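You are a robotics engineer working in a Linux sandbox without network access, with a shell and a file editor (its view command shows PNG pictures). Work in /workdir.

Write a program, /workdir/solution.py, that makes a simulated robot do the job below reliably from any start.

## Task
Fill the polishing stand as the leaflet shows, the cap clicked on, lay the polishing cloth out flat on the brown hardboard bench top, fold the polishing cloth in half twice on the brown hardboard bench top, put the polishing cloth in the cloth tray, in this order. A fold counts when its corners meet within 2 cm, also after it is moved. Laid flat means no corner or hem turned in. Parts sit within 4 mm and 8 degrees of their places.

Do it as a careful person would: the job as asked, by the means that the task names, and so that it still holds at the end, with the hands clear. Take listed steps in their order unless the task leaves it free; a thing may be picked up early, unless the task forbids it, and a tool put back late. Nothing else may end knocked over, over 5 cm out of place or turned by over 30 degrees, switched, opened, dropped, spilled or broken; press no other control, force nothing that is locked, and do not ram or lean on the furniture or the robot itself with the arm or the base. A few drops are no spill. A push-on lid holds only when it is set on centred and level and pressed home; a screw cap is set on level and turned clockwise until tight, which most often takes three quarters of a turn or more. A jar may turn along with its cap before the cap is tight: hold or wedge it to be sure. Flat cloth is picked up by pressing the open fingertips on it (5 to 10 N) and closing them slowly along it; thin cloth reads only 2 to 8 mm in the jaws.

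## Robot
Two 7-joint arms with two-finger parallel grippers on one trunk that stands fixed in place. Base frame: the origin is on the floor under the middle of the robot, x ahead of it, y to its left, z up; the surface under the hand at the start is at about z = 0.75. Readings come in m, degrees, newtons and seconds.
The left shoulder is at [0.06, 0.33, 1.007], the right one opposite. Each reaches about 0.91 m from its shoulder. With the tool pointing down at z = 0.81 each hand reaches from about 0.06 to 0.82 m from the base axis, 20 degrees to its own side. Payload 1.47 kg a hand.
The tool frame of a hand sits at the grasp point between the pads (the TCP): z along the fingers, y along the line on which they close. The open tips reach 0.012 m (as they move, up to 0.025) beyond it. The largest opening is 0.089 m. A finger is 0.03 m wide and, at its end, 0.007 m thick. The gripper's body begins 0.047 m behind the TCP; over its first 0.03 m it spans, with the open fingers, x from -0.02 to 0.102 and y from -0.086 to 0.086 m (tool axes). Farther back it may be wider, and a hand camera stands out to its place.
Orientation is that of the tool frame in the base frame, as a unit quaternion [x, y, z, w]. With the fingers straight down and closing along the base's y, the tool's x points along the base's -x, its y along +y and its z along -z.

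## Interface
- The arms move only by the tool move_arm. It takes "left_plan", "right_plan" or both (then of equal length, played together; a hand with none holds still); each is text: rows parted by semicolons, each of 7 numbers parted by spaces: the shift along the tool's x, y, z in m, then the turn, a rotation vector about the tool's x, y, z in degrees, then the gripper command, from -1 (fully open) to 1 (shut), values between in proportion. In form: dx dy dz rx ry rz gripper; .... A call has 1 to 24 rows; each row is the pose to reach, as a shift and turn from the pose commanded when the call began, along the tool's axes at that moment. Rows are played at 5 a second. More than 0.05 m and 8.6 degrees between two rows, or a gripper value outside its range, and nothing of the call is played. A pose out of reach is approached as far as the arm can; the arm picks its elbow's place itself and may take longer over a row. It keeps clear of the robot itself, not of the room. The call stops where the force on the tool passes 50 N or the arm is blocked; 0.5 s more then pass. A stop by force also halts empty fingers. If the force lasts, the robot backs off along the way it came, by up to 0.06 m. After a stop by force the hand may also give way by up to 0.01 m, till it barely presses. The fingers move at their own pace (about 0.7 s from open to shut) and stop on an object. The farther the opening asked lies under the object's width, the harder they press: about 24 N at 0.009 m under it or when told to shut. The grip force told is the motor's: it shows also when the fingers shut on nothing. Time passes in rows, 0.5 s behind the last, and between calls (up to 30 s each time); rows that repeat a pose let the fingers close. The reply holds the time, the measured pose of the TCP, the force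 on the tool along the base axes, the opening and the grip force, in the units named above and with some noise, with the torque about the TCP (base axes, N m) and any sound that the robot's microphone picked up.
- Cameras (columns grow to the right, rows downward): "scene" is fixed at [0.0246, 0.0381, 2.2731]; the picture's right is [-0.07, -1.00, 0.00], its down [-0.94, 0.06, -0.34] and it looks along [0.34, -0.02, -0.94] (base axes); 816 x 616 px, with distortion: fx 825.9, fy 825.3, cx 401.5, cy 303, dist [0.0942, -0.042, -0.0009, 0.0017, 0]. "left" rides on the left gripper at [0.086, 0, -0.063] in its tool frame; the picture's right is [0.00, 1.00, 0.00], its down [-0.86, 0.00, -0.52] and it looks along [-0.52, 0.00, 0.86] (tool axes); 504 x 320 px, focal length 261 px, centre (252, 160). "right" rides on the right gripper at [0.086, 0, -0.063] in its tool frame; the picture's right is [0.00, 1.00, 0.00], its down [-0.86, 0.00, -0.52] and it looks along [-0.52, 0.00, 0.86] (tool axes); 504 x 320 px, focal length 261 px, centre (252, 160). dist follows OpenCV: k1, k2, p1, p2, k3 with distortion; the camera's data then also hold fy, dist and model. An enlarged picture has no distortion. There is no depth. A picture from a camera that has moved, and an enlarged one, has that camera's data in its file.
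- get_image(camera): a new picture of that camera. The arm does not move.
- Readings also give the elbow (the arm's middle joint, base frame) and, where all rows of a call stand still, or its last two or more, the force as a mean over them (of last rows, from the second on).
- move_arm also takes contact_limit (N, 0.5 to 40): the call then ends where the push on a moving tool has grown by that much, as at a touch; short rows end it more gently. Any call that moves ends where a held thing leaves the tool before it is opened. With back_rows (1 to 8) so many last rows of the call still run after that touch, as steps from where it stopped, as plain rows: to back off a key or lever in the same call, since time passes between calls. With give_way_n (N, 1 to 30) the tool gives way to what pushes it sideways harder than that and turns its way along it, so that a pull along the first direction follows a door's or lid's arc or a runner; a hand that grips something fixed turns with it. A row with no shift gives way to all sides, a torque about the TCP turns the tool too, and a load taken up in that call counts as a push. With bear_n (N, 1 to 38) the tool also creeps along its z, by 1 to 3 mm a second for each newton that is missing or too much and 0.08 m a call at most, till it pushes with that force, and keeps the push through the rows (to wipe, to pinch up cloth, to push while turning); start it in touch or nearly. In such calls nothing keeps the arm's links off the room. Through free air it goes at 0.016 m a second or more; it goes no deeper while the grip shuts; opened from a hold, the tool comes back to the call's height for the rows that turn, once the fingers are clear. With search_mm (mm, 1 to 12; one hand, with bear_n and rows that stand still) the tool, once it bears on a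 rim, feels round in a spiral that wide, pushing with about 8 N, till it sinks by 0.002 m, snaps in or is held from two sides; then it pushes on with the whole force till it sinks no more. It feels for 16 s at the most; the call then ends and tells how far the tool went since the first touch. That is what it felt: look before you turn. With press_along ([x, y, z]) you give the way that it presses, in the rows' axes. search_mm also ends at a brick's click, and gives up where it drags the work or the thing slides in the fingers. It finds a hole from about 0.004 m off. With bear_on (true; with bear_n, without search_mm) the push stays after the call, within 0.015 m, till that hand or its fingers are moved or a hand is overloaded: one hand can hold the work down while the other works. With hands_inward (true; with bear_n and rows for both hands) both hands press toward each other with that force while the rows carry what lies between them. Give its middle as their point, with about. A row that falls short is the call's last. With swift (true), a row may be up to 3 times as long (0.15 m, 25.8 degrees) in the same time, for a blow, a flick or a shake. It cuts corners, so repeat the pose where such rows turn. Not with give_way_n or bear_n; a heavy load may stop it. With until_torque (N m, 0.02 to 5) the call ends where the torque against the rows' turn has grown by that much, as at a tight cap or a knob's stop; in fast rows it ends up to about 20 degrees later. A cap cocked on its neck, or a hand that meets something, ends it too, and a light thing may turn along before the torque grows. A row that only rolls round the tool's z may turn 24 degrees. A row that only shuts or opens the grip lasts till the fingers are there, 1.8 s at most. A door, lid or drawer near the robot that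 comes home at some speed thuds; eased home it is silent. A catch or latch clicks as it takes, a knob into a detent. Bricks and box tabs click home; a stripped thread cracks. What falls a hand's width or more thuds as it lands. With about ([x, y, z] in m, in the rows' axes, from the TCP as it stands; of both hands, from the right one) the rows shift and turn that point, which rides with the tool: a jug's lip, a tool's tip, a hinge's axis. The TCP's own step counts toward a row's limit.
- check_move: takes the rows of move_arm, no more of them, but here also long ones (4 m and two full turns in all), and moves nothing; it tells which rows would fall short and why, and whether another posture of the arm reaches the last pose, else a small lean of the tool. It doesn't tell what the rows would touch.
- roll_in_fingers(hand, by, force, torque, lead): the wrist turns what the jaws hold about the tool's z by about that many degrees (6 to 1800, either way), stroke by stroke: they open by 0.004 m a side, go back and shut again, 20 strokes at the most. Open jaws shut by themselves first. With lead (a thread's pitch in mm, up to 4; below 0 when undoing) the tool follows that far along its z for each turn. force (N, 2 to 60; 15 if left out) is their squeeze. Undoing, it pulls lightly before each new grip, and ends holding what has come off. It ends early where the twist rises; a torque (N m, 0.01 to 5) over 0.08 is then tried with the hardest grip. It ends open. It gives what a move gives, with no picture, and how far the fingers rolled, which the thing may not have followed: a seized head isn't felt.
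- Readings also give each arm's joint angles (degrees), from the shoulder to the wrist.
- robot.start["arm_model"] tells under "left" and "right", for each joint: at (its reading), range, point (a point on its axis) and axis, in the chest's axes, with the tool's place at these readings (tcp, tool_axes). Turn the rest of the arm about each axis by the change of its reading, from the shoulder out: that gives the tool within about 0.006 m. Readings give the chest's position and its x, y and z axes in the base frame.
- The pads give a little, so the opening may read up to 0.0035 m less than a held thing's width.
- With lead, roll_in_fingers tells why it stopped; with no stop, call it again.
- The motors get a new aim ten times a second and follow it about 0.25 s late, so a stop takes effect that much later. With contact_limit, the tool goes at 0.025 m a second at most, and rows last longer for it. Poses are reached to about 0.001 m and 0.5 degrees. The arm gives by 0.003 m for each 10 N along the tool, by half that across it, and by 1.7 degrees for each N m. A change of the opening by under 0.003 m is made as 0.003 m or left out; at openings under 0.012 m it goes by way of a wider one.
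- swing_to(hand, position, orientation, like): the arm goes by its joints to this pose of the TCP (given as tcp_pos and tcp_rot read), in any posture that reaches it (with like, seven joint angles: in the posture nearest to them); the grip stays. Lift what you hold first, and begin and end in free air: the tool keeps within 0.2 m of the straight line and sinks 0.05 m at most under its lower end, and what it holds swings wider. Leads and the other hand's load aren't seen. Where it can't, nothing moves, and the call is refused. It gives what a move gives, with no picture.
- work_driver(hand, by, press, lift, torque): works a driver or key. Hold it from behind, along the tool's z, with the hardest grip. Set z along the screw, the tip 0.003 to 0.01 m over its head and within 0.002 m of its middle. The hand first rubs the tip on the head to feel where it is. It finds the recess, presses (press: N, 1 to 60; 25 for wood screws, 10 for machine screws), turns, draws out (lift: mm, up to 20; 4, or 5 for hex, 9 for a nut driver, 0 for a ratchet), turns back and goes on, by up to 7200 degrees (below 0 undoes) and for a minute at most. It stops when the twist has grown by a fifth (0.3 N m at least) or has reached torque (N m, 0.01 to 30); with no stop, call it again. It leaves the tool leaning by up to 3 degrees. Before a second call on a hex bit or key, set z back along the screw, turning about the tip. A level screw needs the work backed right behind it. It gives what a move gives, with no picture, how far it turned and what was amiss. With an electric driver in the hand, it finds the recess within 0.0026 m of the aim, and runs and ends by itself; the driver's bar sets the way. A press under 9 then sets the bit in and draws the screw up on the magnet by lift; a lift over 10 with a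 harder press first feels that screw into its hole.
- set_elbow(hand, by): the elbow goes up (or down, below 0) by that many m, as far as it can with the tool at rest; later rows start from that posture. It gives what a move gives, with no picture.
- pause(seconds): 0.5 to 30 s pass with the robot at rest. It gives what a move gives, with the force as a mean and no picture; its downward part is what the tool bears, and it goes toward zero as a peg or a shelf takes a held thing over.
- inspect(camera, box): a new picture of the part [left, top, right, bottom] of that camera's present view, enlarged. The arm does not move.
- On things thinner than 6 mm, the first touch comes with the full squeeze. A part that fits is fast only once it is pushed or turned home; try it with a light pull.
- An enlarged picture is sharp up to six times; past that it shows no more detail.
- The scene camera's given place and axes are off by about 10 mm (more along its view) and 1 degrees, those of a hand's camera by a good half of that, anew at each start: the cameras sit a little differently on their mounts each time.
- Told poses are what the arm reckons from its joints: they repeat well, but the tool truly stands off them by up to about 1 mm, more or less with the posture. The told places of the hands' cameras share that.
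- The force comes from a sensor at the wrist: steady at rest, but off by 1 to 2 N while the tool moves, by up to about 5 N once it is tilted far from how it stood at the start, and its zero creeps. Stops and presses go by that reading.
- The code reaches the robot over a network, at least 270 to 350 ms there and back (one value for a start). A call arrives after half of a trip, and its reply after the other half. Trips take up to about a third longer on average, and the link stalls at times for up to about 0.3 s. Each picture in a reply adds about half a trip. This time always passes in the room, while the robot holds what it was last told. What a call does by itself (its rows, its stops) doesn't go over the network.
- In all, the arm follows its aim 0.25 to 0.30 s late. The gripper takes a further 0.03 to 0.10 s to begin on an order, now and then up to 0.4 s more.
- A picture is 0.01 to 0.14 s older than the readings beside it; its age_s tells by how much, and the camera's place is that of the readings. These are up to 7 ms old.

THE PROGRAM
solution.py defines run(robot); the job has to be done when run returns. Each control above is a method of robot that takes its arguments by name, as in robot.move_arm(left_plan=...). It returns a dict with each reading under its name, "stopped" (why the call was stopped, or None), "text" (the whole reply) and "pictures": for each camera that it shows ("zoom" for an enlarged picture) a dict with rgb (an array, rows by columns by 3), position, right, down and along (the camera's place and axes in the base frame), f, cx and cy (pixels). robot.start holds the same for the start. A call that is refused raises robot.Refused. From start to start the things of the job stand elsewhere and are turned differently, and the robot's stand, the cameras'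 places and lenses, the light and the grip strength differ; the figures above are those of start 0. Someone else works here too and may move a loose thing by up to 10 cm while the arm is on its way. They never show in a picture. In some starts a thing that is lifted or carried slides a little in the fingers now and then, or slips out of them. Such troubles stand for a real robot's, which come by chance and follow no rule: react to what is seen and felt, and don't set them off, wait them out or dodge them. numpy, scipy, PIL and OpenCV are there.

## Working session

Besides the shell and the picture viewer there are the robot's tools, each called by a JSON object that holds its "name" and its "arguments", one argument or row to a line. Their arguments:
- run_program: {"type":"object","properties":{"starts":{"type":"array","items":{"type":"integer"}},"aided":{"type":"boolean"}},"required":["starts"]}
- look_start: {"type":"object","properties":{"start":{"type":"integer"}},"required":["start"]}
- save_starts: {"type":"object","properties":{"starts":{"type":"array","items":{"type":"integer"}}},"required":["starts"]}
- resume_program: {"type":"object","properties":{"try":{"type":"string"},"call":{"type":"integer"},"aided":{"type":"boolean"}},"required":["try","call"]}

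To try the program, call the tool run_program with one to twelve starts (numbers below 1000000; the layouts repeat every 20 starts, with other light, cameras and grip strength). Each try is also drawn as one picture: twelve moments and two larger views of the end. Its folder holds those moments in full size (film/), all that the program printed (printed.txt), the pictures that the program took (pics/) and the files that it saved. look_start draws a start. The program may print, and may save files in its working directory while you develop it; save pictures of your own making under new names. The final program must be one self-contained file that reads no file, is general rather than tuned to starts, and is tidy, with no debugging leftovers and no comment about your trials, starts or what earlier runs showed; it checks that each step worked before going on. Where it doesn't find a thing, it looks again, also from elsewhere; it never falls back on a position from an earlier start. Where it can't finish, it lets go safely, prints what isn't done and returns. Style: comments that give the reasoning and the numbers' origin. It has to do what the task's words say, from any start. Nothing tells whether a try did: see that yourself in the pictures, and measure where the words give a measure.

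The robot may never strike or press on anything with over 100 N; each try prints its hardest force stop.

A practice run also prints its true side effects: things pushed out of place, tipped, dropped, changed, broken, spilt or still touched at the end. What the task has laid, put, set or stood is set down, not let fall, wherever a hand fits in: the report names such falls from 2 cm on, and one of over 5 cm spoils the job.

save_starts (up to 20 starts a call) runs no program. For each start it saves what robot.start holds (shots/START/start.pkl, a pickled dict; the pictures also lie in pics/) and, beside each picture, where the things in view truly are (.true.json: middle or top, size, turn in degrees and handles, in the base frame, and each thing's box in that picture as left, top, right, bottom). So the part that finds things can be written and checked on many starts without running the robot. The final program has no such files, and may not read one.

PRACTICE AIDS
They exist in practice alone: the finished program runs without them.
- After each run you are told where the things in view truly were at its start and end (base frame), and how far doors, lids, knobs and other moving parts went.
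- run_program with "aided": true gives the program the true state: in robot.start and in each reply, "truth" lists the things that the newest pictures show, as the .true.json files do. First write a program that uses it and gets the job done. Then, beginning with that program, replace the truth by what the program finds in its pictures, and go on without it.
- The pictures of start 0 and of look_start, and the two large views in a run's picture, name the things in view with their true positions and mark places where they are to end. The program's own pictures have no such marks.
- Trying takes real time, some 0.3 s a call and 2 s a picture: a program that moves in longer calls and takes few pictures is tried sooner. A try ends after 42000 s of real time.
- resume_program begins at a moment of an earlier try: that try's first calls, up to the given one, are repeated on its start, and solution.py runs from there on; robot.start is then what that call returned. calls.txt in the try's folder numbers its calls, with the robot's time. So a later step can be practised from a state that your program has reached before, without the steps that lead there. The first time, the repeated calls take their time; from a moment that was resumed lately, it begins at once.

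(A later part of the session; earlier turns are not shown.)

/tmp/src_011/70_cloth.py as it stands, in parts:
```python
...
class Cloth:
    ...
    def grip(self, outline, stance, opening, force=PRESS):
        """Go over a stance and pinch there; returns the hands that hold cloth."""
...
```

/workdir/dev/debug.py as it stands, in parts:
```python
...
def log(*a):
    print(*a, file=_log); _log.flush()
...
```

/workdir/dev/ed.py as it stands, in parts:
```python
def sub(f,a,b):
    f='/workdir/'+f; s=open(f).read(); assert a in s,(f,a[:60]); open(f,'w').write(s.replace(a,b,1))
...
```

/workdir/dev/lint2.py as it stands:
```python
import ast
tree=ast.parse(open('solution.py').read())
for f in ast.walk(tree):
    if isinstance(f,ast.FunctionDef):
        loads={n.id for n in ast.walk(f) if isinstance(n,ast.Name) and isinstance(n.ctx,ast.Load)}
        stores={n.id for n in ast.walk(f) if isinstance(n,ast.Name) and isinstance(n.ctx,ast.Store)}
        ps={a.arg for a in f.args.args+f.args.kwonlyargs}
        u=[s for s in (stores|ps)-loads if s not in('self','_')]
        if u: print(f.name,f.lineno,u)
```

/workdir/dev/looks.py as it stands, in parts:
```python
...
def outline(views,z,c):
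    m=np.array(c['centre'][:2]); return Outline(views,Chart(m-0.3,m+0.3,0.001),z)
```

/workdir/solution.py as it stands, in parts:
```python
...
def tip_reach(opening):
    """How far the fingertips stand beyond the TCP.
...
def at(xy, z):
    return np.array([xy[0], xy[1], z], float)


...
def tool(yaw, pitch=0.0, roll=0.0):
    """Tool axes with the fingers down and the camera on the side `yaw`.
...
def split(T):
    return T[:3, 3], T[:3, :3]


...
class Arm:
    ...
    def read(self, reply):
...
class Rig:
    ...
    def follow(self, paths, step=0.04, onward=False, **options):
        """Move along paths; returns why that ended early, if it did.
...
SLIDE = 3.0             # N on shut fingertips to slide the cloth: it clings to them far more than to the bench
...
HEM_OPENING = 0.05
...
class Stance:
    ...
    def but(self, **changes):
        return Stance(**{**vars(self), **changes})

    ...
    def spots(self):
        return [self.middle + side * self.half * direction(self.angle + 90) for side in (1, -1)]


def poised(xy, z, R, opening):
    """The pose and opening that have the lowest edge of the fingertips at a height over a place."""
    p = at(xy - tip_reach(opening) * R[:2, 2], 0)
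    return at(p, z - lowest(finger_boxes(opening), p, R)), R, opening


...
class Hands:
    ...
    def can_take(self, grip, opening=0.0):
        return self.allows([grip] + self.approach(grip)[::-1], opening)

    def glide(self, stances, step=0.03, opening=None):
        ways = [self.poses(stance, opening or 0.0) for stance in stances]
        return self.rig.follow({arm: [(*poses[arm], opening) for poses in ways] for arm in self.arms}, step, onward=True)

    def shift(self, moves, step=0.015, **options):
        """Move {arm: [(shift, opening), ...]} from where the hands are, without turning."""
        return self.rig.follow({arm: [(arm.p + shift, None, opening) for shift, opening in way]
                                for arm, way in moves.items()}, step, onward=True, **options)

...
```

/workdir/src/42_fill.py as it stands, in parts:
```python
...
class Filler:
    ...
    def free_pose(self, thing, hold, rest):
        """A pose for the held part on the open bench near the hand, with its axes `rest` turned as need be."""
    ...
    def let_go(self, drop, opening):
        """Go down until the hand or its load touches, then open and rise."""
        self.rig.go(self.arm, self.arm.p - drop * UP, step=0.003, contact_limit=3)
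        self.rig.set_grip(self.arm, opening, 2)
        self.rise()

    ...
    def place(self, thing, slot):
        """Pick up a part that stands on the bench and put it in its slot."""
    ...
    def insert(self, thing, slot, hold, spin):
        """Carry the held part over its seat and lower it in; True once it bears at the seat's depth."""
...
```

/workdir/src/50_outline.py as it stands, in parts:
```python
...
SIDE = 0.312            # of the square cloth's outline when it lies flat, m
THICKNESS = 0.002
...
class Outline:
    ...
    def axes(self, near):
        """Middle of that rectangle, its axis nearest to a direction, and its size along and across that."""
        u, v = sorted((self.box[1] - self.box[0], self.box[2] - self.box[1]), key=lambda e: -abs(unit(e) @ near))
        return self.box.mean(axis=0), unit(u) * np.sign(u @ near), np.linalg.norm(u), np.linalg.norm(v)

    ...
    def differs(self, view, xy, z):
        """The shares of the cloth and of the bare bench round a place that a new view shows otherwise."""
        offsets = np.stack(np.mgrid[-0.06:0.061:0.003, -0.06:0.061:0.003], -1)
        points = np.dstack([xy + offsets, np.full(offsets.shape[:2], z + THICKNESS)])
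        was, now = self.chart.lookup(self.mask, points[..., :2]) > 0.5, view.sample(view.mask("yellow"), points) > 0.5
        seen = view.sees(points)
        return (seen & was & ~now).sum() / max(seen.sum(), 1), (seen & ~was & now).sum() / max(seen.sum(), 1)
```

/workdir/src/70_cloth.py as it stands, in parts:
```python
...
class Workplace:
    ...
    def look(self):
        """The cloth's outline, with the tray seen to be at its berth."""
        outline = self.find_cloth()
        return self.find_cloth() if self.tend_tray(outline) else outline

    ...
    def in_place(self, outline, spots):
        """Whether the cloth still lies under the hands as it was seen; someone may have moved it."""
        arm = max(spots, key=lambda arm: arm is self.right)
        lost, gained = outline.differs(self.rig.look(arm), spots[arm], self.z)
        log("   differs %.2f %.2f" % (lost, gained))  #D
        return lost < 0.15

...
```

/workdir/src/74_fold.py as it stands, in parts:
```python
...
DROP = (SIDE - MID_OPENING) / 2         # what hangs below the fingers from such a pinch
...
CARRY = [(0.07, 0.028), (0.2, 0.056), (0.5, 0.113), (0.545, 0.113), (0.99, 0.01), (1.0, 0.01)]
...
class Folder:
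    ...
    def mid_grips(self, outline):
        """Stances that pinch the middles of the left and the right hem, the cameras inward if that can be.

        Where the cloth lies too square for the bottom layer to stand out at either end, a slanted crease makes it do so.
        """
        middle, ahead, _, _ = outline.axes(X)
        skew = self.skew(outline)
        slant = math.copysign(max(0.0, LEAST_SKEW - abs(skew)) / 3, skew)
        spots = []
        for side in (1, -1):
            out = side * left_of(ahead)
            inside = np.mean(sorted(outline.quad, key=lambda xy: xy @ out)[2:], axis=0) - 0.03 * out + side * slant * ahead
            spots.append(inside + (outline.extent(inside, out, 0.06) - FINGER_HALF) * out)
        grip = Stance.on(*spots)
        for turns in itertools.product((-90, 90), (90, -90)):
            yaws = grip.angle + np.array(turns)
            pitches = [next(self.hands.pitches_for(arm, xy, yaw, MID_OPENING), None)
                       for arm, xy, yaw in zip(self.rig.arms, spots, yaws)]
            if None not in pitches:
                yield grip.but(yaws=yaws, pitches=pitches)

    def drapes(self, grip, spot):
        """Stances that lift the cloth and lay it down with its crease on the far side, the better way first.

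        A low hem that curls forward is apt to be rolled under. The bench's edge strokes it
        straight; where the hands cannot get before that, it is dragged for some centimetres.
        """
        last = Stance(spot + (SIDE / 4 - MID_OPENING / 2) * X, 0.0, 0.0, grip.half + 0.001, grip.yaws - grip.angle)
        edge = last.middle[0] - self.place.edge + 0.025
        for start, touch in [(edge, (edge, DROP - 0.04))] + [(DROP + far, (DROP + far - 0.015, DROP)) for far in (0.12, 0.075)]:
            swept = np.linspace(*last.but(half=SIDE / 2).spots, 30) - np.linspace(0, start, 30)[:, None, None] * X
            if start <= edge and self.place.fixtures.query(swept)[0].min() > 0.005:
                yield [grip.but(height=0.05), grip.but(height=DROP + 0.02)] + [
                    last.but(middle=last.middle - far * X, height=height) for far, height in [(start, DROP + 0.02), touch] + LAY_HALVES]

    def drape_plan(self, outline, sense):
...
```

View /tmp/ends.png

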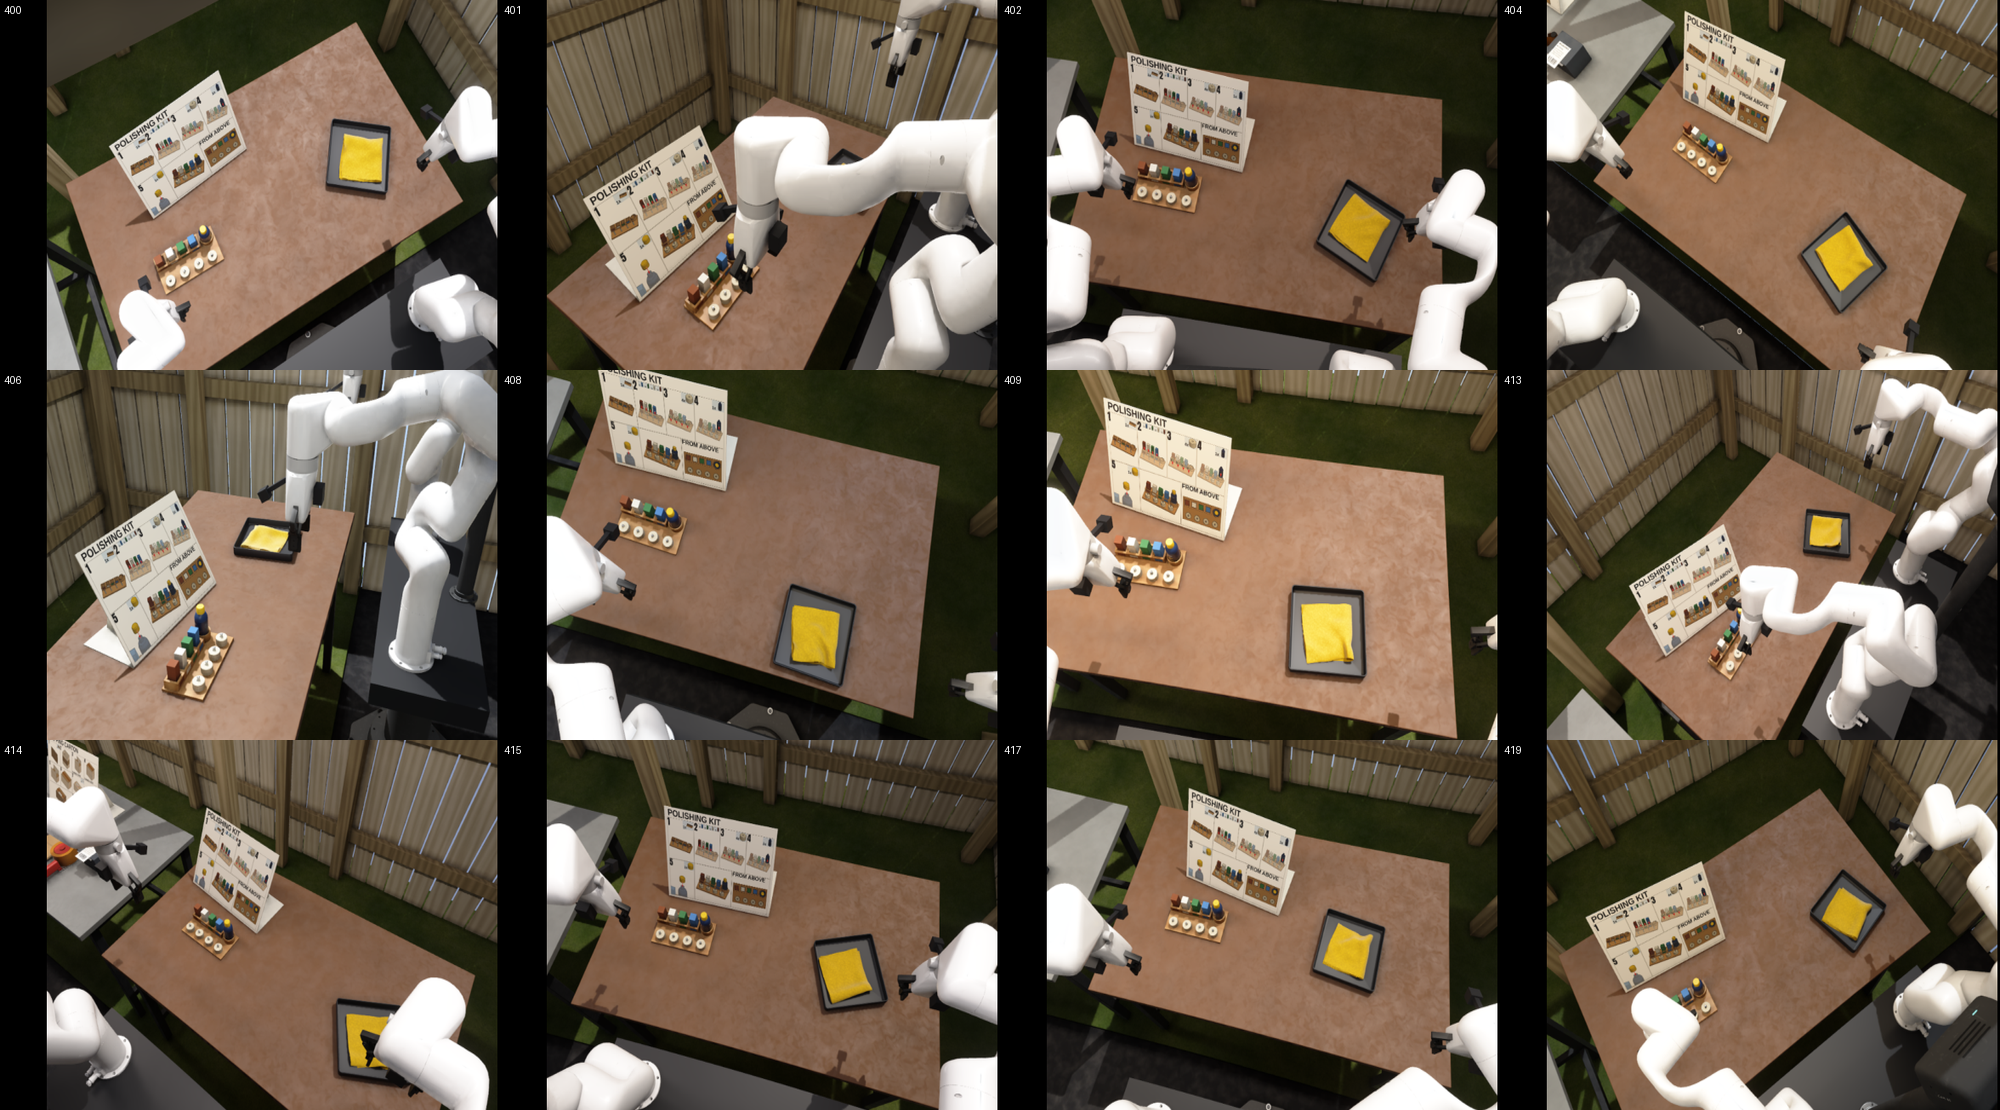

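```bash
cd /workdir; grep -n 'def set_aside' -A32 src/42_fill.py; grep -n 'def push_tray' -A32 src/70_cloth.py; grep -n 'def swivel' -A30 src/70_cloth.py; grep -n 'def spread(' -A32 src/72_flatten.py; grep -n 'def differs' -A16 src/50_outline.py; grep -n 'differs' src/*
```

```text
320:    def set_aside(self, thing, hold, rest):
321-        """Set the held part down on the open bench; False if it is lost on the way."""
322-        rig, arm = self.rig, self.arm
323-        pose = self.free_pose(thing, hold, rest)
324-        arrived = self.carry(thing, hold, frame(0.016 * UP) @ pose) is not None
325-        if self.holds(thing.shape):
326-            self.let_go(arm.p[2] - self.z if not arrived else 0.022, thing.shape.width + 2 * RELEASE)
327-        return arrived
328-
329-    def let_go(self, drop, opening):
330-        """Go down until the hand or its load touches, then open and rise."""
331-        self.rig.go(self.arm, self.arm.p - drop * UP, step=0.003, contact_limit=3)
332-        self.rig.set_grip(self.arm, opening, 2)
333-        self.rise()
334-
335-    def stand_up(self, thing):
336-        """Grip a fallen part and set it down upright on the open bench."""
337-        if not self.kit.examine(thing):
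338-            return False
339-        if self.kit.stands(thing):
340-            return True
341-        grasp = self.righting_grasp(thing)
342-        for _ in range(2):
343-            if grasp and grasp.room < 0.001 and self.make_room(thing, grasp):
344-                grasp = self.righting_grasp(thing) if self.kit.examine(thing) else None
345-        hold = self.take(thing, grasp) if grasp else None
346-        if hold is None:
347-            return False
348-        log("  righting room %.4f pitch %.0f" % (grasp.room, math.degrees(math.asin(-self.arm.R[2, 0]))))  #D
349-        if grasp.rest[2, 2] < -0.7:
350-            hold = Thing(thing.shape, hold).upended
351-        return self.set_aside(thing, hold, turn(UP, heading(grasp.rest[:, 0])) if abs(grasp.rest[2, 2]) > 0.7 else grasp.rest)
352-
98:    def push_tray(self, out, far):
99-        """Push the tray along from inside. Both open fingers bear on a wall, which keeps it from turning."""
100-        rig, arm, centre = self.rig, self.right, self.tray.T[:2, 3]
101-        ends = [centre + 0.06 * out, centre + (TRAY_HALF - 0.003 - FINGER_HALF + far) * out]
102-        yaw = arm.azimuth(centre) + wrap(heading(out) - arm.azimuth(centre), 180)
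103-        R = arm.leaning(at(max(ends, key=lambda xy: math.dist(xy, arm.shoulder)), self.z), tool(yaw), OPEN)[1]
104-        start, end = [poised(xy, self.z + TRAY_TOP / 2, R, OPEN) for xy in ends]
105-        rig.park(self.left)
106-        rig.travel({arm: poised(ends[0], self.z + POISED, R, OPEN)}, self.z + CROSSING, ROW_STEP)
107-        stop = rig.follow({arm: [start, end]}, 0.01, contact_limit=8)
108-        log("  push tray", out, "%.0f" % (1000 * far), stop, arm.force)  #D
109-        self.hands.shift({arm: [(at(-0.015 * out, 0.002), None), (at(-0.015 * out, POISED), None)]})
110-
111-    def choose_site(self):
112-        """The middle of the square in which the flat cloth has the most room and is best within reach.
113-
114-        The tray's berth is where it stands, or a little to the right if that gains much.
115-        """
116-        aside = min(sides_of(self.tray.T), key=lambda side: side[1])
117-        posts, rim = self.stand.cloud[::5], self.tray.cloud[::10]
118-        foot = self.bench.leaflet[self.bench.leaflet[:, 2] < self.z + 0.02]
119-
120-        def merit(xy, shift):
121-            corners, things = rectangle(xy, SIDE / 2, SIDE / 2, 0)[:, :2], [posts, rim + at(shift * aside, 0), foot]
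122-            reach = [np.linalg.norm(corner - arm.shoulder) for corner, arm in
123-                     zip(corners, (self.right, self.right, self.left, self.left))]
124-            stand, tray, leaflet = [np.abs(points[:, :2] - xy).max(axis=1).min() - SIDE / 2 for points in things]
125-            margins = np.array([self.bench.margin(corners) - 0.015, stand - 0.005, tray, leaflet + 0.01,
126-                                min(reach) - 0.19, 0.77 - max(reach)])
127-            return -np.exp(-margins / 0.015).sum() - 0.12 * (shift > 0)
128-
129-        middle = self.stand.T[:2, 3] + [-0.09, -0.335]
130-        sites = [middle + offset for offset in itertools.product(np.arange(-0.05, 0.06, 0.01), np.arange(-0.06, 0.06, 0.005))]
199:    def swivel(self, outline, by, spot):
200-        """Turn the cloth under one hand's open fingertips and slide it to a spot; False if it was not there."""
201-        rig, hands, start = self.rig, self.hands, outline.box.mean(axis=0)
202-        radius = np.linalg.norm(outline.points - start, axis=1).max()
203-        # It turns where its corners pass the stand and the tray and stay on the bench.
204-        pivot = max((self.site + offset for offset in itertools.product(np.arange(-0.06, 0.065, 0.01), repeat=2)),
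205-                    key=lambda xy: min(self.fixtures.query(xy)[0], self.bench.margin(xy) + 0.01, radius + 0.015)
206-                    - 0.05 * np.linalg.norm(xy - self.site))
207-        arm = min(rig.arms, key=lambda arm: np.linalg.norm(self.site - arm.shoulder))
208-        short = min(outline.box[1] - outline.box[0], outline.box[2] - outline.box[1], key=np.linalg.norm)
209-        easy = arm.azimuth(start) - by / 2
210-        yaw = easy + wrap(heading(short) - easy, 180)
211-        rig.park(rig.other(arm))
212-        rig.travel({arm: (at(start, self.z + POISED), tool(yaw), OPEN)}, self.z + CROSSING)
213-        landed = self.in_place(outline, {arm: start}) and hands.land({arm: start}, 2 * SLIDE)
214-        if landed:
215-            way = [(pivot, 0), (pivot, by), (spot, by)]
216-            stop = rig.follow({arm: [(at(xy, arm.p[2]), tool(yaw + turned), None) for xy, turned in way]}, 0.01,
217-                              onward=True, bear_n=2 * SLIDE)
218-            log("   swivelled", arm.name, "%.0f" % by, pivot - self.site, stop, arm.force)  #D
219-        hands.withdraw([arm])
220-        return landed
124:    def spread(self, outline, stuck):
125-        """Lift the cloth by two corners and lay it down by dragging; False if no two can be taken."""
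126-        hands, arms = self.hands, self.rig.arms
127-        plans = sorted(self.spread_plans(outline, stuck), key=lambda plan: plan[0])[:120]
128-        plan = next(((grip, inwards, sense, lift, lay) for _, grip, inwards, sense in plans if hands.can_take(grip, HEM_OPENING)
129-                     for lift, lay in self.lays(grip, sense) if hands.allows(lift + lay)), None)
130-        if not plan:
131-            log("  no way to spread")  #D
132-            return False
133-        grip, inwards, sense, lift, lay = plan
134-        log("  spread sense %d angle %.0f stuck %d edge %d" % (sense, grip.angle, stuck, lay[0].height < 0.25), grip.yaws, grip.pitches, *grip.spots, "deep", [round(1000 * outline.depth(xy)) for xy in grip.spots])  #D
135-        spots = self.place.poise(outline, grip, HEM_OPENING)
136-        failed = hands.take(spots, dict(zip(arms, inwards)), (0.0, 0.015)) if spots else arms
137-        if not failed:
138-            hands.shift({arm: [(0.03 * UP, None), (0.07 * UP, None)] for arm in arms})
139-            failed = [arm for arm in arms if arm.width < ONE_LAYER]
140-            if failed:
141-                hands.shift({arm: [(-0.05 * UP, None)] for arm in arms})
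142-        if failed:
143-            log("   failed", *[arm.name for arm in failed])  #D
144-            self.spoiled += [spots[arm] for arm in failed if spots]
145-            hands.retreat(grip, 0.045)
146-            return True
147-        stop = hands.glide(lift)
148-        half = hands.stretch(2 * lay[0].half + 0.003) if hands.hold() else lay[0].half
149-        stop = hands.glide([stance.but(half=half) for stance in lay])
150-        log("   laid", stop, *[arm.width for arm in arms])  #D
151-        self.spoiled += [arm.tip[:2] + sense * 0.02 * X for arm in arms]
152-        hands.leave(arms, sense * X, 1)
153-        return True
154-
155-    def gather(self, outline, corners):
156-        """Lift the cloth by one corner and trail it over the bench, which shakes out folds and bares others."""
145:    def differs(self, view, xy, z):
146-        """The shares of the cloth and of the bare bench round a place that a new view shows otherwise."""
147-        offsets = np.stack(np.mgrid[-0.06:0.061:0.003, -0.06:0.061:0.003], -1)
148-        points = np.dstack([xy + offsets, np.full(offsets.shape[:2], z + THICKNESS)])
149-        was, now = self.chart.lookup(self.mask, points[..., :2]) > 0.5, view.sample(view.mask("yellow"), points) > 0.5
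150-        seen = view.sees(points)
151-        return (seen & was & ~now).sum() / max(seen.sum(), 1), (seen & ~was & now).sum() / max(seen.sum(), 1)
src/50_outline.py:145:    def differs(self, view, xy, z):
src/70_cloth.py:165:        lost, gained = outline.differs(self.rig.look(arm), spots[arm], self.z)
src/70_cloth.py:166:        log("   differs %.2f %.2f" % (lost, gained))  #D
```

```bash
cd /workdir; python3 - <<'E'
import tokenize
t=[k for k in tokenize.generate_tokens(open('solution.py').readline) if k.type==tokenize.COMMENT or (k.type==tokenize.STRING and k.string.startswith('"""'))]
import re
print(len(t))
for k in t:
    if re.search(r'(?i)\b(trial|tried|tries|start|starts|run|runs|test|tested|practice|showed|observed|measured|experiment|found that|layout|earlier|simulat)\w*',k.string): print(k.start[0],k.string[:200].replace('\n',' '))
E
```

```text
394
43 """The fingers as boxes (low, high) in the tool frame, measured from a side view.      A finger is 0.007 m thick over its last 0.011 m and 0.012 m up to 0.04 m     from its tip; above that its links f
472 """A hand camera's picture.      `mount` corrects the camera's told pose: a shift in m and a rotation     vector in radians, both along the camera's own axes. `bench` is the     bench's colour as this
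493 """Log ratios of red and of blue to green, and log green, each less the bench's.          Measured against the bench they hardly change with exposure or colour cast.         """
507 """1.0 where the picture has this colour; the bounds lie between the things' measured tones."""
590 """A raster on a level plane: rows run along the base's x, columns along y."""
1017 # A long one scores all along, so the middle of its whole patch is tried as well.
1937 """How far the cloth reaches from a point on it, measured over some width."""
1943 """Where a finger that comes from outside meets the hem that runs `along` from a corner."""
2132 """Pinch with both hands; one that holds too little tries again, shifted inward. Returns those that fail."""
2537 # corners that have been tried in vain
2578 # What has been tried stays in doubt until the cloth lies more open than before.
2878 """The cost, the arm and the yaw and pitch of a hand that can carry a short end over from `start`; or None."""
```

```bash
cd /workdir; grep -h '^DONE' runs/10[0-9]_start*/log.txt runs/9[5-9]_start*/log.txt 2>/dev/null | awk '{print $NF}' | sort -n | uniq -c | awk '{printf "%s:%s ",$2,$1}'; echo; sed -n '/def meet/,$p' src/71_corners.py | head -40; grep -nE '^[A-Z_]+ =' src/71_corners.py; awk 'length>120 && !/#D$/ {print FILENAME":"FNR": "$0}' src/*.py
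```

```text
5:1 6:1 7:6 8:6 9:7 10:2 11:9 12:5 13:7 14:5 15:8 16:3 17:1 18:1 19:2 
    def meet(self, outline, level):
        """Whether the cloth is folded twice with its four corners together, seen from above and in height."""
        return outline.is_folded(2) and self.top_tip(outline, -self.place.heart, level) < STACK_CURL

    def hand_for(self, spots, out, opening):
        """The arm and the tool's axes with which the fingers, one behind the other along `out`, can bear on all spots."""
        options = []
        for arm, side in itertools.product(self.rig.arms, (90, -90)):
            twist = wrap(heading(out) + side - arm.azimuth(spots[0]))
            yaw = arm.azimuth(spots[0]) + twist
            pitches = set.intersection(*[set(self.hands.pitches_for(arm, xy, yaw, opening)) for xy in spots])
            options += [(abs(pitch) / 15 + np.linalg.norm(spots[0] - arm.shoulder) + abs(twist) / 500, arm, tool(yaw, pitch))
                        for pitch in pitches]
        return min(options, key=lambda option: option[0], default=(0, None, None))[1:]

    def ruck(self, outline, corner, wide):
        """Bend a tip of the flat cloth the other way by pushing it up into an arch; False if it is out of reach.

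        Pressing alone does not undo a curl. The outer finger bears just behind the tip, the inner one `wide` further in.
        """
        rig, out = self.rig, outline.outward(corner)
        spot = corner - (0.006 + wide / 2) * out
        run_in = spot - 0.015 * out
        arm, R = self.hand_for([spot, run_in], out, wide)
        log("  ruck", arm and arm.name, corner, wide)  #D
        if not arm:
            return False
        rig.park(rig.other(arm))
        rig.travel({arm: poised(run_in, self.z + POISED, R, wide)}, self.z + CROSSING, ROW_STEP)
        # Coming in low from behind lays a steep tip outward; from above it might be turned in.
        if (self.place.in_place(outline, {arm: spot}) and not
                rig.follow({arm: [poised(xy, self.z + THICKNESS + 0.004, R, wide) for xy in (run_in, spot)]}, 0.01, onward=True)):
            rig.stay([arm], 6, onward=True, bear_n=PRESS)
            level = lowest(finger_boxes(wide), arm.p, arm.R)
            # Opening again spreads the arch, so that the corner lies where it did.
            widths = wide * (1 - np.array([1, 2, 3, 4, 5, 5, 4, 3, 2, 1, 0, 0]) * 2 / 15)
            rig.follow({arm: [poised(spot - out * (wide - width) / 2, level, R, width) for width in widths]},
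                       onward=True, bear_n=PRESS)
        self.hands.withdraw([arm])
        return True
7:SLIGHT_CURL = 0.0085    # a higher tip of the flat cloth is bent back before folding
8:RUCKS = (0.045, 0.066)  # the openings for that: for a short curl first, then for a long one
9:STEEP_CURL = 0.012      # a higher one would part the corners in the second fold
10:STACK_CURL = 0.0175     # the folded cloth's top tip may stand so high and still meet the bottom one
src/20_camera.py:87:         """A copy that shows just where the tray's grey is, so that shadows make no edges; the cloth counts as unseen."""
src/30_shapes.py:247:     scores = [disc_mean(level, chart, 0.4 * shape.width) - disc_mean(level, chart, reach + 0.008, reach) for level in levels]
src/30_shapes.py:280:     views = sorted((view for view in views if view.sees(rim).mean() > 0.4), key=lambda view: math.dist(view.place, at(xy, z)))
src/40_kit.py:147:                      for find in find_standing(shape, views, chart, self.z, beside, 10 if shape is CAP else 7)], shapes, SURE)
src/40_kit.py:174:             return thing.rating - 0.2 * sum(phantom.shape is thing.shape and math.dist(phantom.middle, thing.middle) < 0.02
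src/42_fill.py:100:             if hands.room(at(xy, self.z + tip_reach(0.05)), R, 0.05) > 0.02 and 0 in hands.pitches_for(arm, xy, yaw, 0.05):
src/42_fill.py:108:             hands.shift({arm: [(at(-right * Y, up), None) for right, up in ((0.02, 0.04), (0.07, 0.08), (0.12, 0.06), (0.13, 0.02))]})
src/42_fill.py:125:             if np.linalg.norm(apart[:3, 3]) < 0.012 and np.trace(apart[:3, :3]) > 2.85:       # turned by under 22 degrees
src/42_fill.py:144:             for shift, rise, play in itertools.product((0, 0.007, -0.007), (0, 0.012, 0.019) if shape.height > 0.05 else (0,),
src/42_fill.py:148:                 grasps.append(Grasp(cost + 2e-5 * abs(self.arm.twist(*split(thing.T @ pose))), pose, shape.width + play))
src/42_fill.py:282:         """The way, bowed to one side if that keeps it over bare bench, where a part that slips is easily taken again."""
src/42_fill.py:291:                              and min(0.24, *reach[[0, -1]]) <= reach.min() and reach.max() <= max(0.65, *reach[[0, -1]])):
src/42_fill.py:351:         return self.set_aside(thing, hold, turn(UP, heading(grasp.rest[:, 0])) if abs(grasp.rest[2, 2]) > 0.7 else grasp.rest)
src/50_outline.py:90:         return max(abs(cv2.pointPolygonTest(quad, (float(x), float(y)), True)) for x, y in 1000 * self.points[::3]) / 1000
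src/50_outline.py:109:         return cv2.pointPolygonTest((1000 * self.points).astype(np.float32), (1000.0 * xy[0], 1000.0 * xy[1]), True) / 1000
src/60_hands.py:140:         return self.rig.follow({arm: [(*poses[arm], opening) for poses in ways] for arm in self.arms}, step, onward=True)
src/60_hands.py:171:         """Press the open fingertips on {arm: xy} and close them slowly, the one toward `inwards` staying where it is."""
src/60_hands.py:200:             most = max(itertools.takewhile(lambda far: self.room(arm.p + at(far * toward, -level), arm.R, opening) > 0.004
src/70_cloth.py:56:                 camera_pose(at(centre + side * 0.06 * Y - 0.02 * X, self.z + 0.4), 0, 27) for side in (1, -1)], self.z + 0.2)
src/70_cloth.py:69:         T, rating = find_fixture(TRAY, [view.greys() for view in views], self.bench.chart, self.z, self.bench.top * beside)
src/70_cloth.py:130:         sites = [middle + offset for offset in itertools.product(np.arange(-0.05, 0.06, 0.01), np.arange(-0.06, 0.06, 0.005))]
src/71_corners.py:36:         agreement.append(cloth * cv2.GaussianBlur(sum(a * b for a, b in itertools.combinations(samples, 2)) / 3, (0, 0), 4))
src/71_corners.py:50:         """The heights of some tips, from enlarged views where the nearer hand's camera is and at two places beside that."""
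src/71_corners.py:66:         curls = [curl for side in (quad[:2], quad[2:]) for curl in zip(side, self.heights(outline, side, self.z, 0.014))]
src/71_corners.py:81:         """The arm and the tool's axes with which the fingers, one behind the other along `out`, can bear on all spots."""
src/71_corners.py:87:             options += [(abs(pitch) / 15 + np.linalg.norm(spots[0] - arm.shoulder) + abs(twist) / 500, arm, tool(yaw, pitch))
src/71_corners.py:94:         Pressing alone does not undo a curl. The outer finger bears just behind the tip, the inner one `wide` further in.
src/71_corners.py:107:                 rig.follow({arm: [poised(xy, self.z + THICKNESS + 0.004, R, wide) for xy in (run_in, spot)]}, 0.01, onward=True)):
src/72_flatten.py:104:                     * (stuck or corner.flaw > (3.0 if outline.share > NEARLY_OPEN else 1.6)) for corner, along, inward in ends]
src/72_flatten.py:122:             yield [grip.toward(hang, share).but(height=min(HANG, 0.08 + 0.4 * share)) for share in np.arange(1, 7) / 6], lay
src/72_flatten.py:128:         plan = next(((grip, inwards, sense, lift, lay) for _, grip, inwards, sense in plans if hands.can_take(grip, HEM_OPENING)
src/72_flatten.py:195:                    for arm in self.rig.arms for side in (90, -90) for twist in [wrap(heading(out) + side - arm.azimuth(apex))]]
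src/72_flatten.py:203:         start, end = [at(xy - tip_reach(0.0) * R[:2, 2], self.z + THICKNESS + 0.0015 - lowest(finger_boxes(0.0), np.zeros(3), R))
src/72_flatten.py:213:         """Press down the two corners that lie most too near each other, and slide them to where a flat square has them."""
src/74_fold.py:16: PAIR_WIDTHS = (0.0063, 0.010)   # a ridge of both layers; a thinner one lacks the bottom layer, a thicker one is crumpled
src/74_fold.py:17: OVERSHOOT = 0.0035      # towing draws the upper layers back from the open corner, so they are laid that much further out
src/74_fold.py:31:         Where the cloth lies too square for the bottom layer to stand out at either end, a slanted crease makes it do so.
src/74_fold.py:39:             inside = np.mean(sorted(outline.quad, key=lambda xy: xy @ out)[2:], axis=0) - 0.03 * out + side * slant * ahead
src/74_fold.py:57:         for start, touch in [(edge, (edge, DROP - 0.04))] + [(DROP + far, (DROP + far - 0.015, DROP)) for far in (0.12, 0.075)]:
src/74_fold.py:61:                     last.but(middle=last.middle - far * X, height=height) for far, height in [(start, DROP + 0.02), touch] + LAY_HALVES]
src/74_fold.py:83:         spots = itertools.product(np.arange(0, site[0] - self.place.edge - SIDE / 4 - 0.03, 0.02), np.arange(-0.06, 0.07, 0.015))
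src/74_fold.py:184:             rig.follow({arm: [(at(xy, arm.tip[2]) - tip_reach(PAIR_OPENING) * R[:, 2], R, None)] + [(None, None, None)] * 4},
src/74_fold.py:204:         way = [(at(held + share * (end - held), self.z + height) - tip_reach(0.0) * R[:, 2], R, None) for share, height in CARRY]
src/74_fold.py:221:                 outline, crease = self.place.align(outline, crease, -crease, self.strip_places(-np.sign(ahead[1]) * Y)[0])
```

```bash
cd /workdir; cat dev/ed.py | head -20; python3 - <<'E'
import sys; sys.path.insert(0,'dev')
from ed import *
sub('src/42_fill.py','''        rig, arm = self.rig, self.arm
        pose = self.free_pose(thing, hold, rest)''','''        pose = self.free_pose(thing, hold, rest)''')
sub('src/42_fill.py','self.let_go(arm.p[2] - self.z if not arrived else 0.022,','self.let_go(0.022 if arrived else self.arm.p[2] - self.z,')
sub('src/70_cloth.py','''        stop = rig.follow({arm: [start, end]}, 0.01, contact_limit=8)
        log("  push tray", out, "%.0f" % (1000 * far), stop, arm.force)  #D''','''        rig.follow({arm: [start, end]}, 0.01, contact_limit=8)
        log("  push tray", out, "%.0f" % (1000 * far), arm.force)  #D''')
sub('src/70_cloth.py','''            stop = rig.follow({arm: [(at(xy, arm.p[2]), tool(yaw + turned), None) for xy, turned in way]}, 0.01,
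                              onward=True, bear_n=2 * SLIDE)
            log("   swivelled", arm.name, "%.0f" % by, pivot - self.site, stop, arm.force)  #D''','''            rig.follow({arm: [(at(xy, arm.p[2]), tool(yaw + turned), None) for xy, turned in way]}, 0.01,
                       onward=True, bear_n=2 * SLIDE)
            log("   swivelled", arm.name, "%.0f" % by, pivot - self.site, arm.force)  #D''')
sub('src/72_flatten.py','        stop = hands.glide(lift)','        hands.glide(lift)')
sub('src/72_flatten.py','''        stop = hands.glide([stance.but(half=half) for stance in lay])
        log("   laid", stop, *''','''        hands.glide([stance.but(half=half) for stance in lay])
        log("   laid", *''')
sub('src/50_outline.py','''    def differs(self, view, xy, z):
        """The shares of the cloth and of the bare bench round a place that a new view shows otherwise."""''','''    def missing(self, view, xy, z):
        """The share of the ground round a place where there was cloth and a new view shows none."""''')
sub('src/50_outline.py','''        return (seen & was & ~now).sum() / max(seen.sum(), 1), (seen & ~was & now).sum() / max(seen.sum(), 1)''','''        return (seen & was & ~now).sum() / max(seen.sum(), 1)''')
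sub('src/70_cloth.py','''        lost, gained = outline.differs(self.rig.look(arm), spots[arm], self.z)
        log("   differs %.2f %.2f" % (lost, gained))  #D
        return lost < 0.15''','''        return outline.missing(self.rig.look(arm), spots[arm], self.z) < 0.15''')
sub('src/74_fold.py','''        middle, ahead, _, _ = outline.axes(X)
        skew =''','''        ahead = outline.axes(X)[1]
        skew =''')
sub('src/74_fold.py','''        middle, ahead, _, _ = outline.axes(X)
        near, far''','''        ahead = outline.axes(X)[1]
        near, far''')
# wrapping of the longest lines
sub('src/42_fill.py','''            hands.shift({arm: [(at(-right * Y, up), None) for right, up in ((0.02''','''            hands.shift({arm: [(at(-right * Y, up), None)
                               for right, up in ((0.02''')
sub('src/74_fold.py','''            if start <= edge and self.place.fixtures.query(swept)[0].min() > 0.005:
                yield [grip.but(height=0.05), grip.but(height=DROP + 0.02)] + [
                    last.but(middle=last.middle - far * X, height=height) for far, height in''','''            if start <= edge and self.place.fixtures.query(swept)[0].min() > 0.005:
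                yield [grip.but(height=0.05), grip.but(height=DROP + 0.02)] + [
                    last.but(middle=last.middle - far * X, height=height)
                    for far, height in''')
sub('src/74_fold.py','''        for start, touch in [(edge, (edge, DROP - 0.04))] + [(DROP + far''','''        for start, touch in [(edge, (edge, DROP - 0.04))] + [
                (DROP + far''')
sub('src/74_fold.py','''        spots = itertools.product(np.arange(0, site[0] - self.place.edge - SIDE / 4 - 0.03, 0.02), np''','''        spots = itertools.product(np.arange(0, site[0] - self.place.edge - SIDE / 4 - 0.03, 0.02),
                                  np''')
sub('src/74_fold.py','''- tip_reach(0.0) * R[:, 2], R, None) for share, height in CARRY]''','''- tip_reach(0.0) * R[:, 2], R, None)
               for share, height in CARRY]''')
sub('src/72_flatten.py','''for _, grip, inwards, sense in plans if hands.can_take(grip, HEM_OPENING)''','''for _, grip, inwards, sense in plans
                     if hands.can_take(grip, HEM_OPENING)''')
sub('src/71_corners.py','''        if (self.place.in_place(outline, {arm: spot}) and not
                rig.follow({arm: [poised(xy, self.z + THICKNESS + 0.004, R, wide) for xy in (run_in, spot)]}, 0.01, onward=True)):''','''        if self.place.in_place(outline, {arm: spot}) and not rig.follow(
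                {arm: [poised(xy, self.z + THICKNESS + 0.004, R, wide) for xy in (run_in, spot)]}, 0.01, onward=True):''')
sub('src/71_corners.py','''abs(twist) / 500, arm, tool(yaw, pitch))
                        for pitch in pitches]''','''abs(twist) / 500,
                         arm, tool(yaw, pitch)) for pitch in pitches]''')
sub('src/71_corners.py','STACK_CURL = 0.0175     #','STACK_CURL = 0.0175     #')
E
python3 dev/build.py; python3 dev/lint2.py; python3 - <<'E'
import ast,difflib
a=ast.unparse(ast.parse(open('dev/solution_110.py').read())).split('\n'); b=ast.unparse(ast.parse(open('solution.py').read())).split('\n')
for l in difflib.unified_diff(a,b,lineterm='',n=0):
    if not l.startswith('@@'): print(l[:190])
E
python3 -c "
import runpy; m=runpy.run_path('solution.py'); print('run' in m)"; cp solution.py dev/solution_111.py
```

```text
def sub(f,a,b):
    f='/workdir/'+f; s=open(f).read(); assert a in s,(f,a[:60]); open(f,'w').write(s.replace(a,b,1))
def between(f,a,b,new):
    f='/workdir/'+f; s=open(f).read(); i=s.index(a); j=s.index(b,i) if b else len(s); open(f,'w').write(s[:i]+new+s[j:])
--- 
+++ 
-        rig, arm = (self.rig, self.arm)
-            self.let_go(arm.p[2] - self.z if not arrived else 0.022, thing.shape.width + 2 * RELEASE)
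+            self.let_go(0.022 if arrived else self.arm.p[2] - self.z, thing.shape.width + 2 * RELEASE)
-    def differs(self, view, xy, z):
-        """The shares of the cloth and of the bare bench round a place that a new view shows otherwise."""
+    def missing(self, view, xy, z):
+        """The share of the ground round a place where there was cloth and a new view shows none."""
-        return ((seen & was & ~now).sum() / max(seen.sum(), 1), (seen & ~was & now).sum() / max(seen.sum(), 1))
+        return (seen & was & ~now).sum() / max(seen.sum(), 1)
-        stop = rig.follow({arm: [start, end]}, 0.01, contact_limit=8)
+        rig.follow({arm: [start, end]}, 0.01, contact_limit=8)
-        lost, gained = outline.differs(self.rig.look(arm), spots[arm], self.z)
-        return lost < 0.15
+        return outline.missing(self.rig.look(arm), spots[arm], self.z) < 0.15
-            stop = rig.follow({arm: [(at(xy, arm.p[2]), tool(yaw + turned), None) for xy, turned in way]}, 0.01, onward=True, bear_n=2 * SLIDE)
+            rig.follow({arm: [(at(xy, arm.p[2]), tool(yaw + turned), None) for xy, turned in way]}, 0.01, onward=True, bear_n=2 * SLIDE)
-        stop = hands.glide(lift)
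+        hands.glide(lift)
-        stop = hands.glide([stance.but(half=half) for stance in lay])
+        hands.glide([stance.but(half=half) for stance in lay])
-        middle, ahead, _, _ = outline.axes(X)
+        ahead = outline.axes(X)[1]
-        middle, ahead, _, _ = outline.axes(X)
+        ahead = outline.axes(X)[1]
True
```

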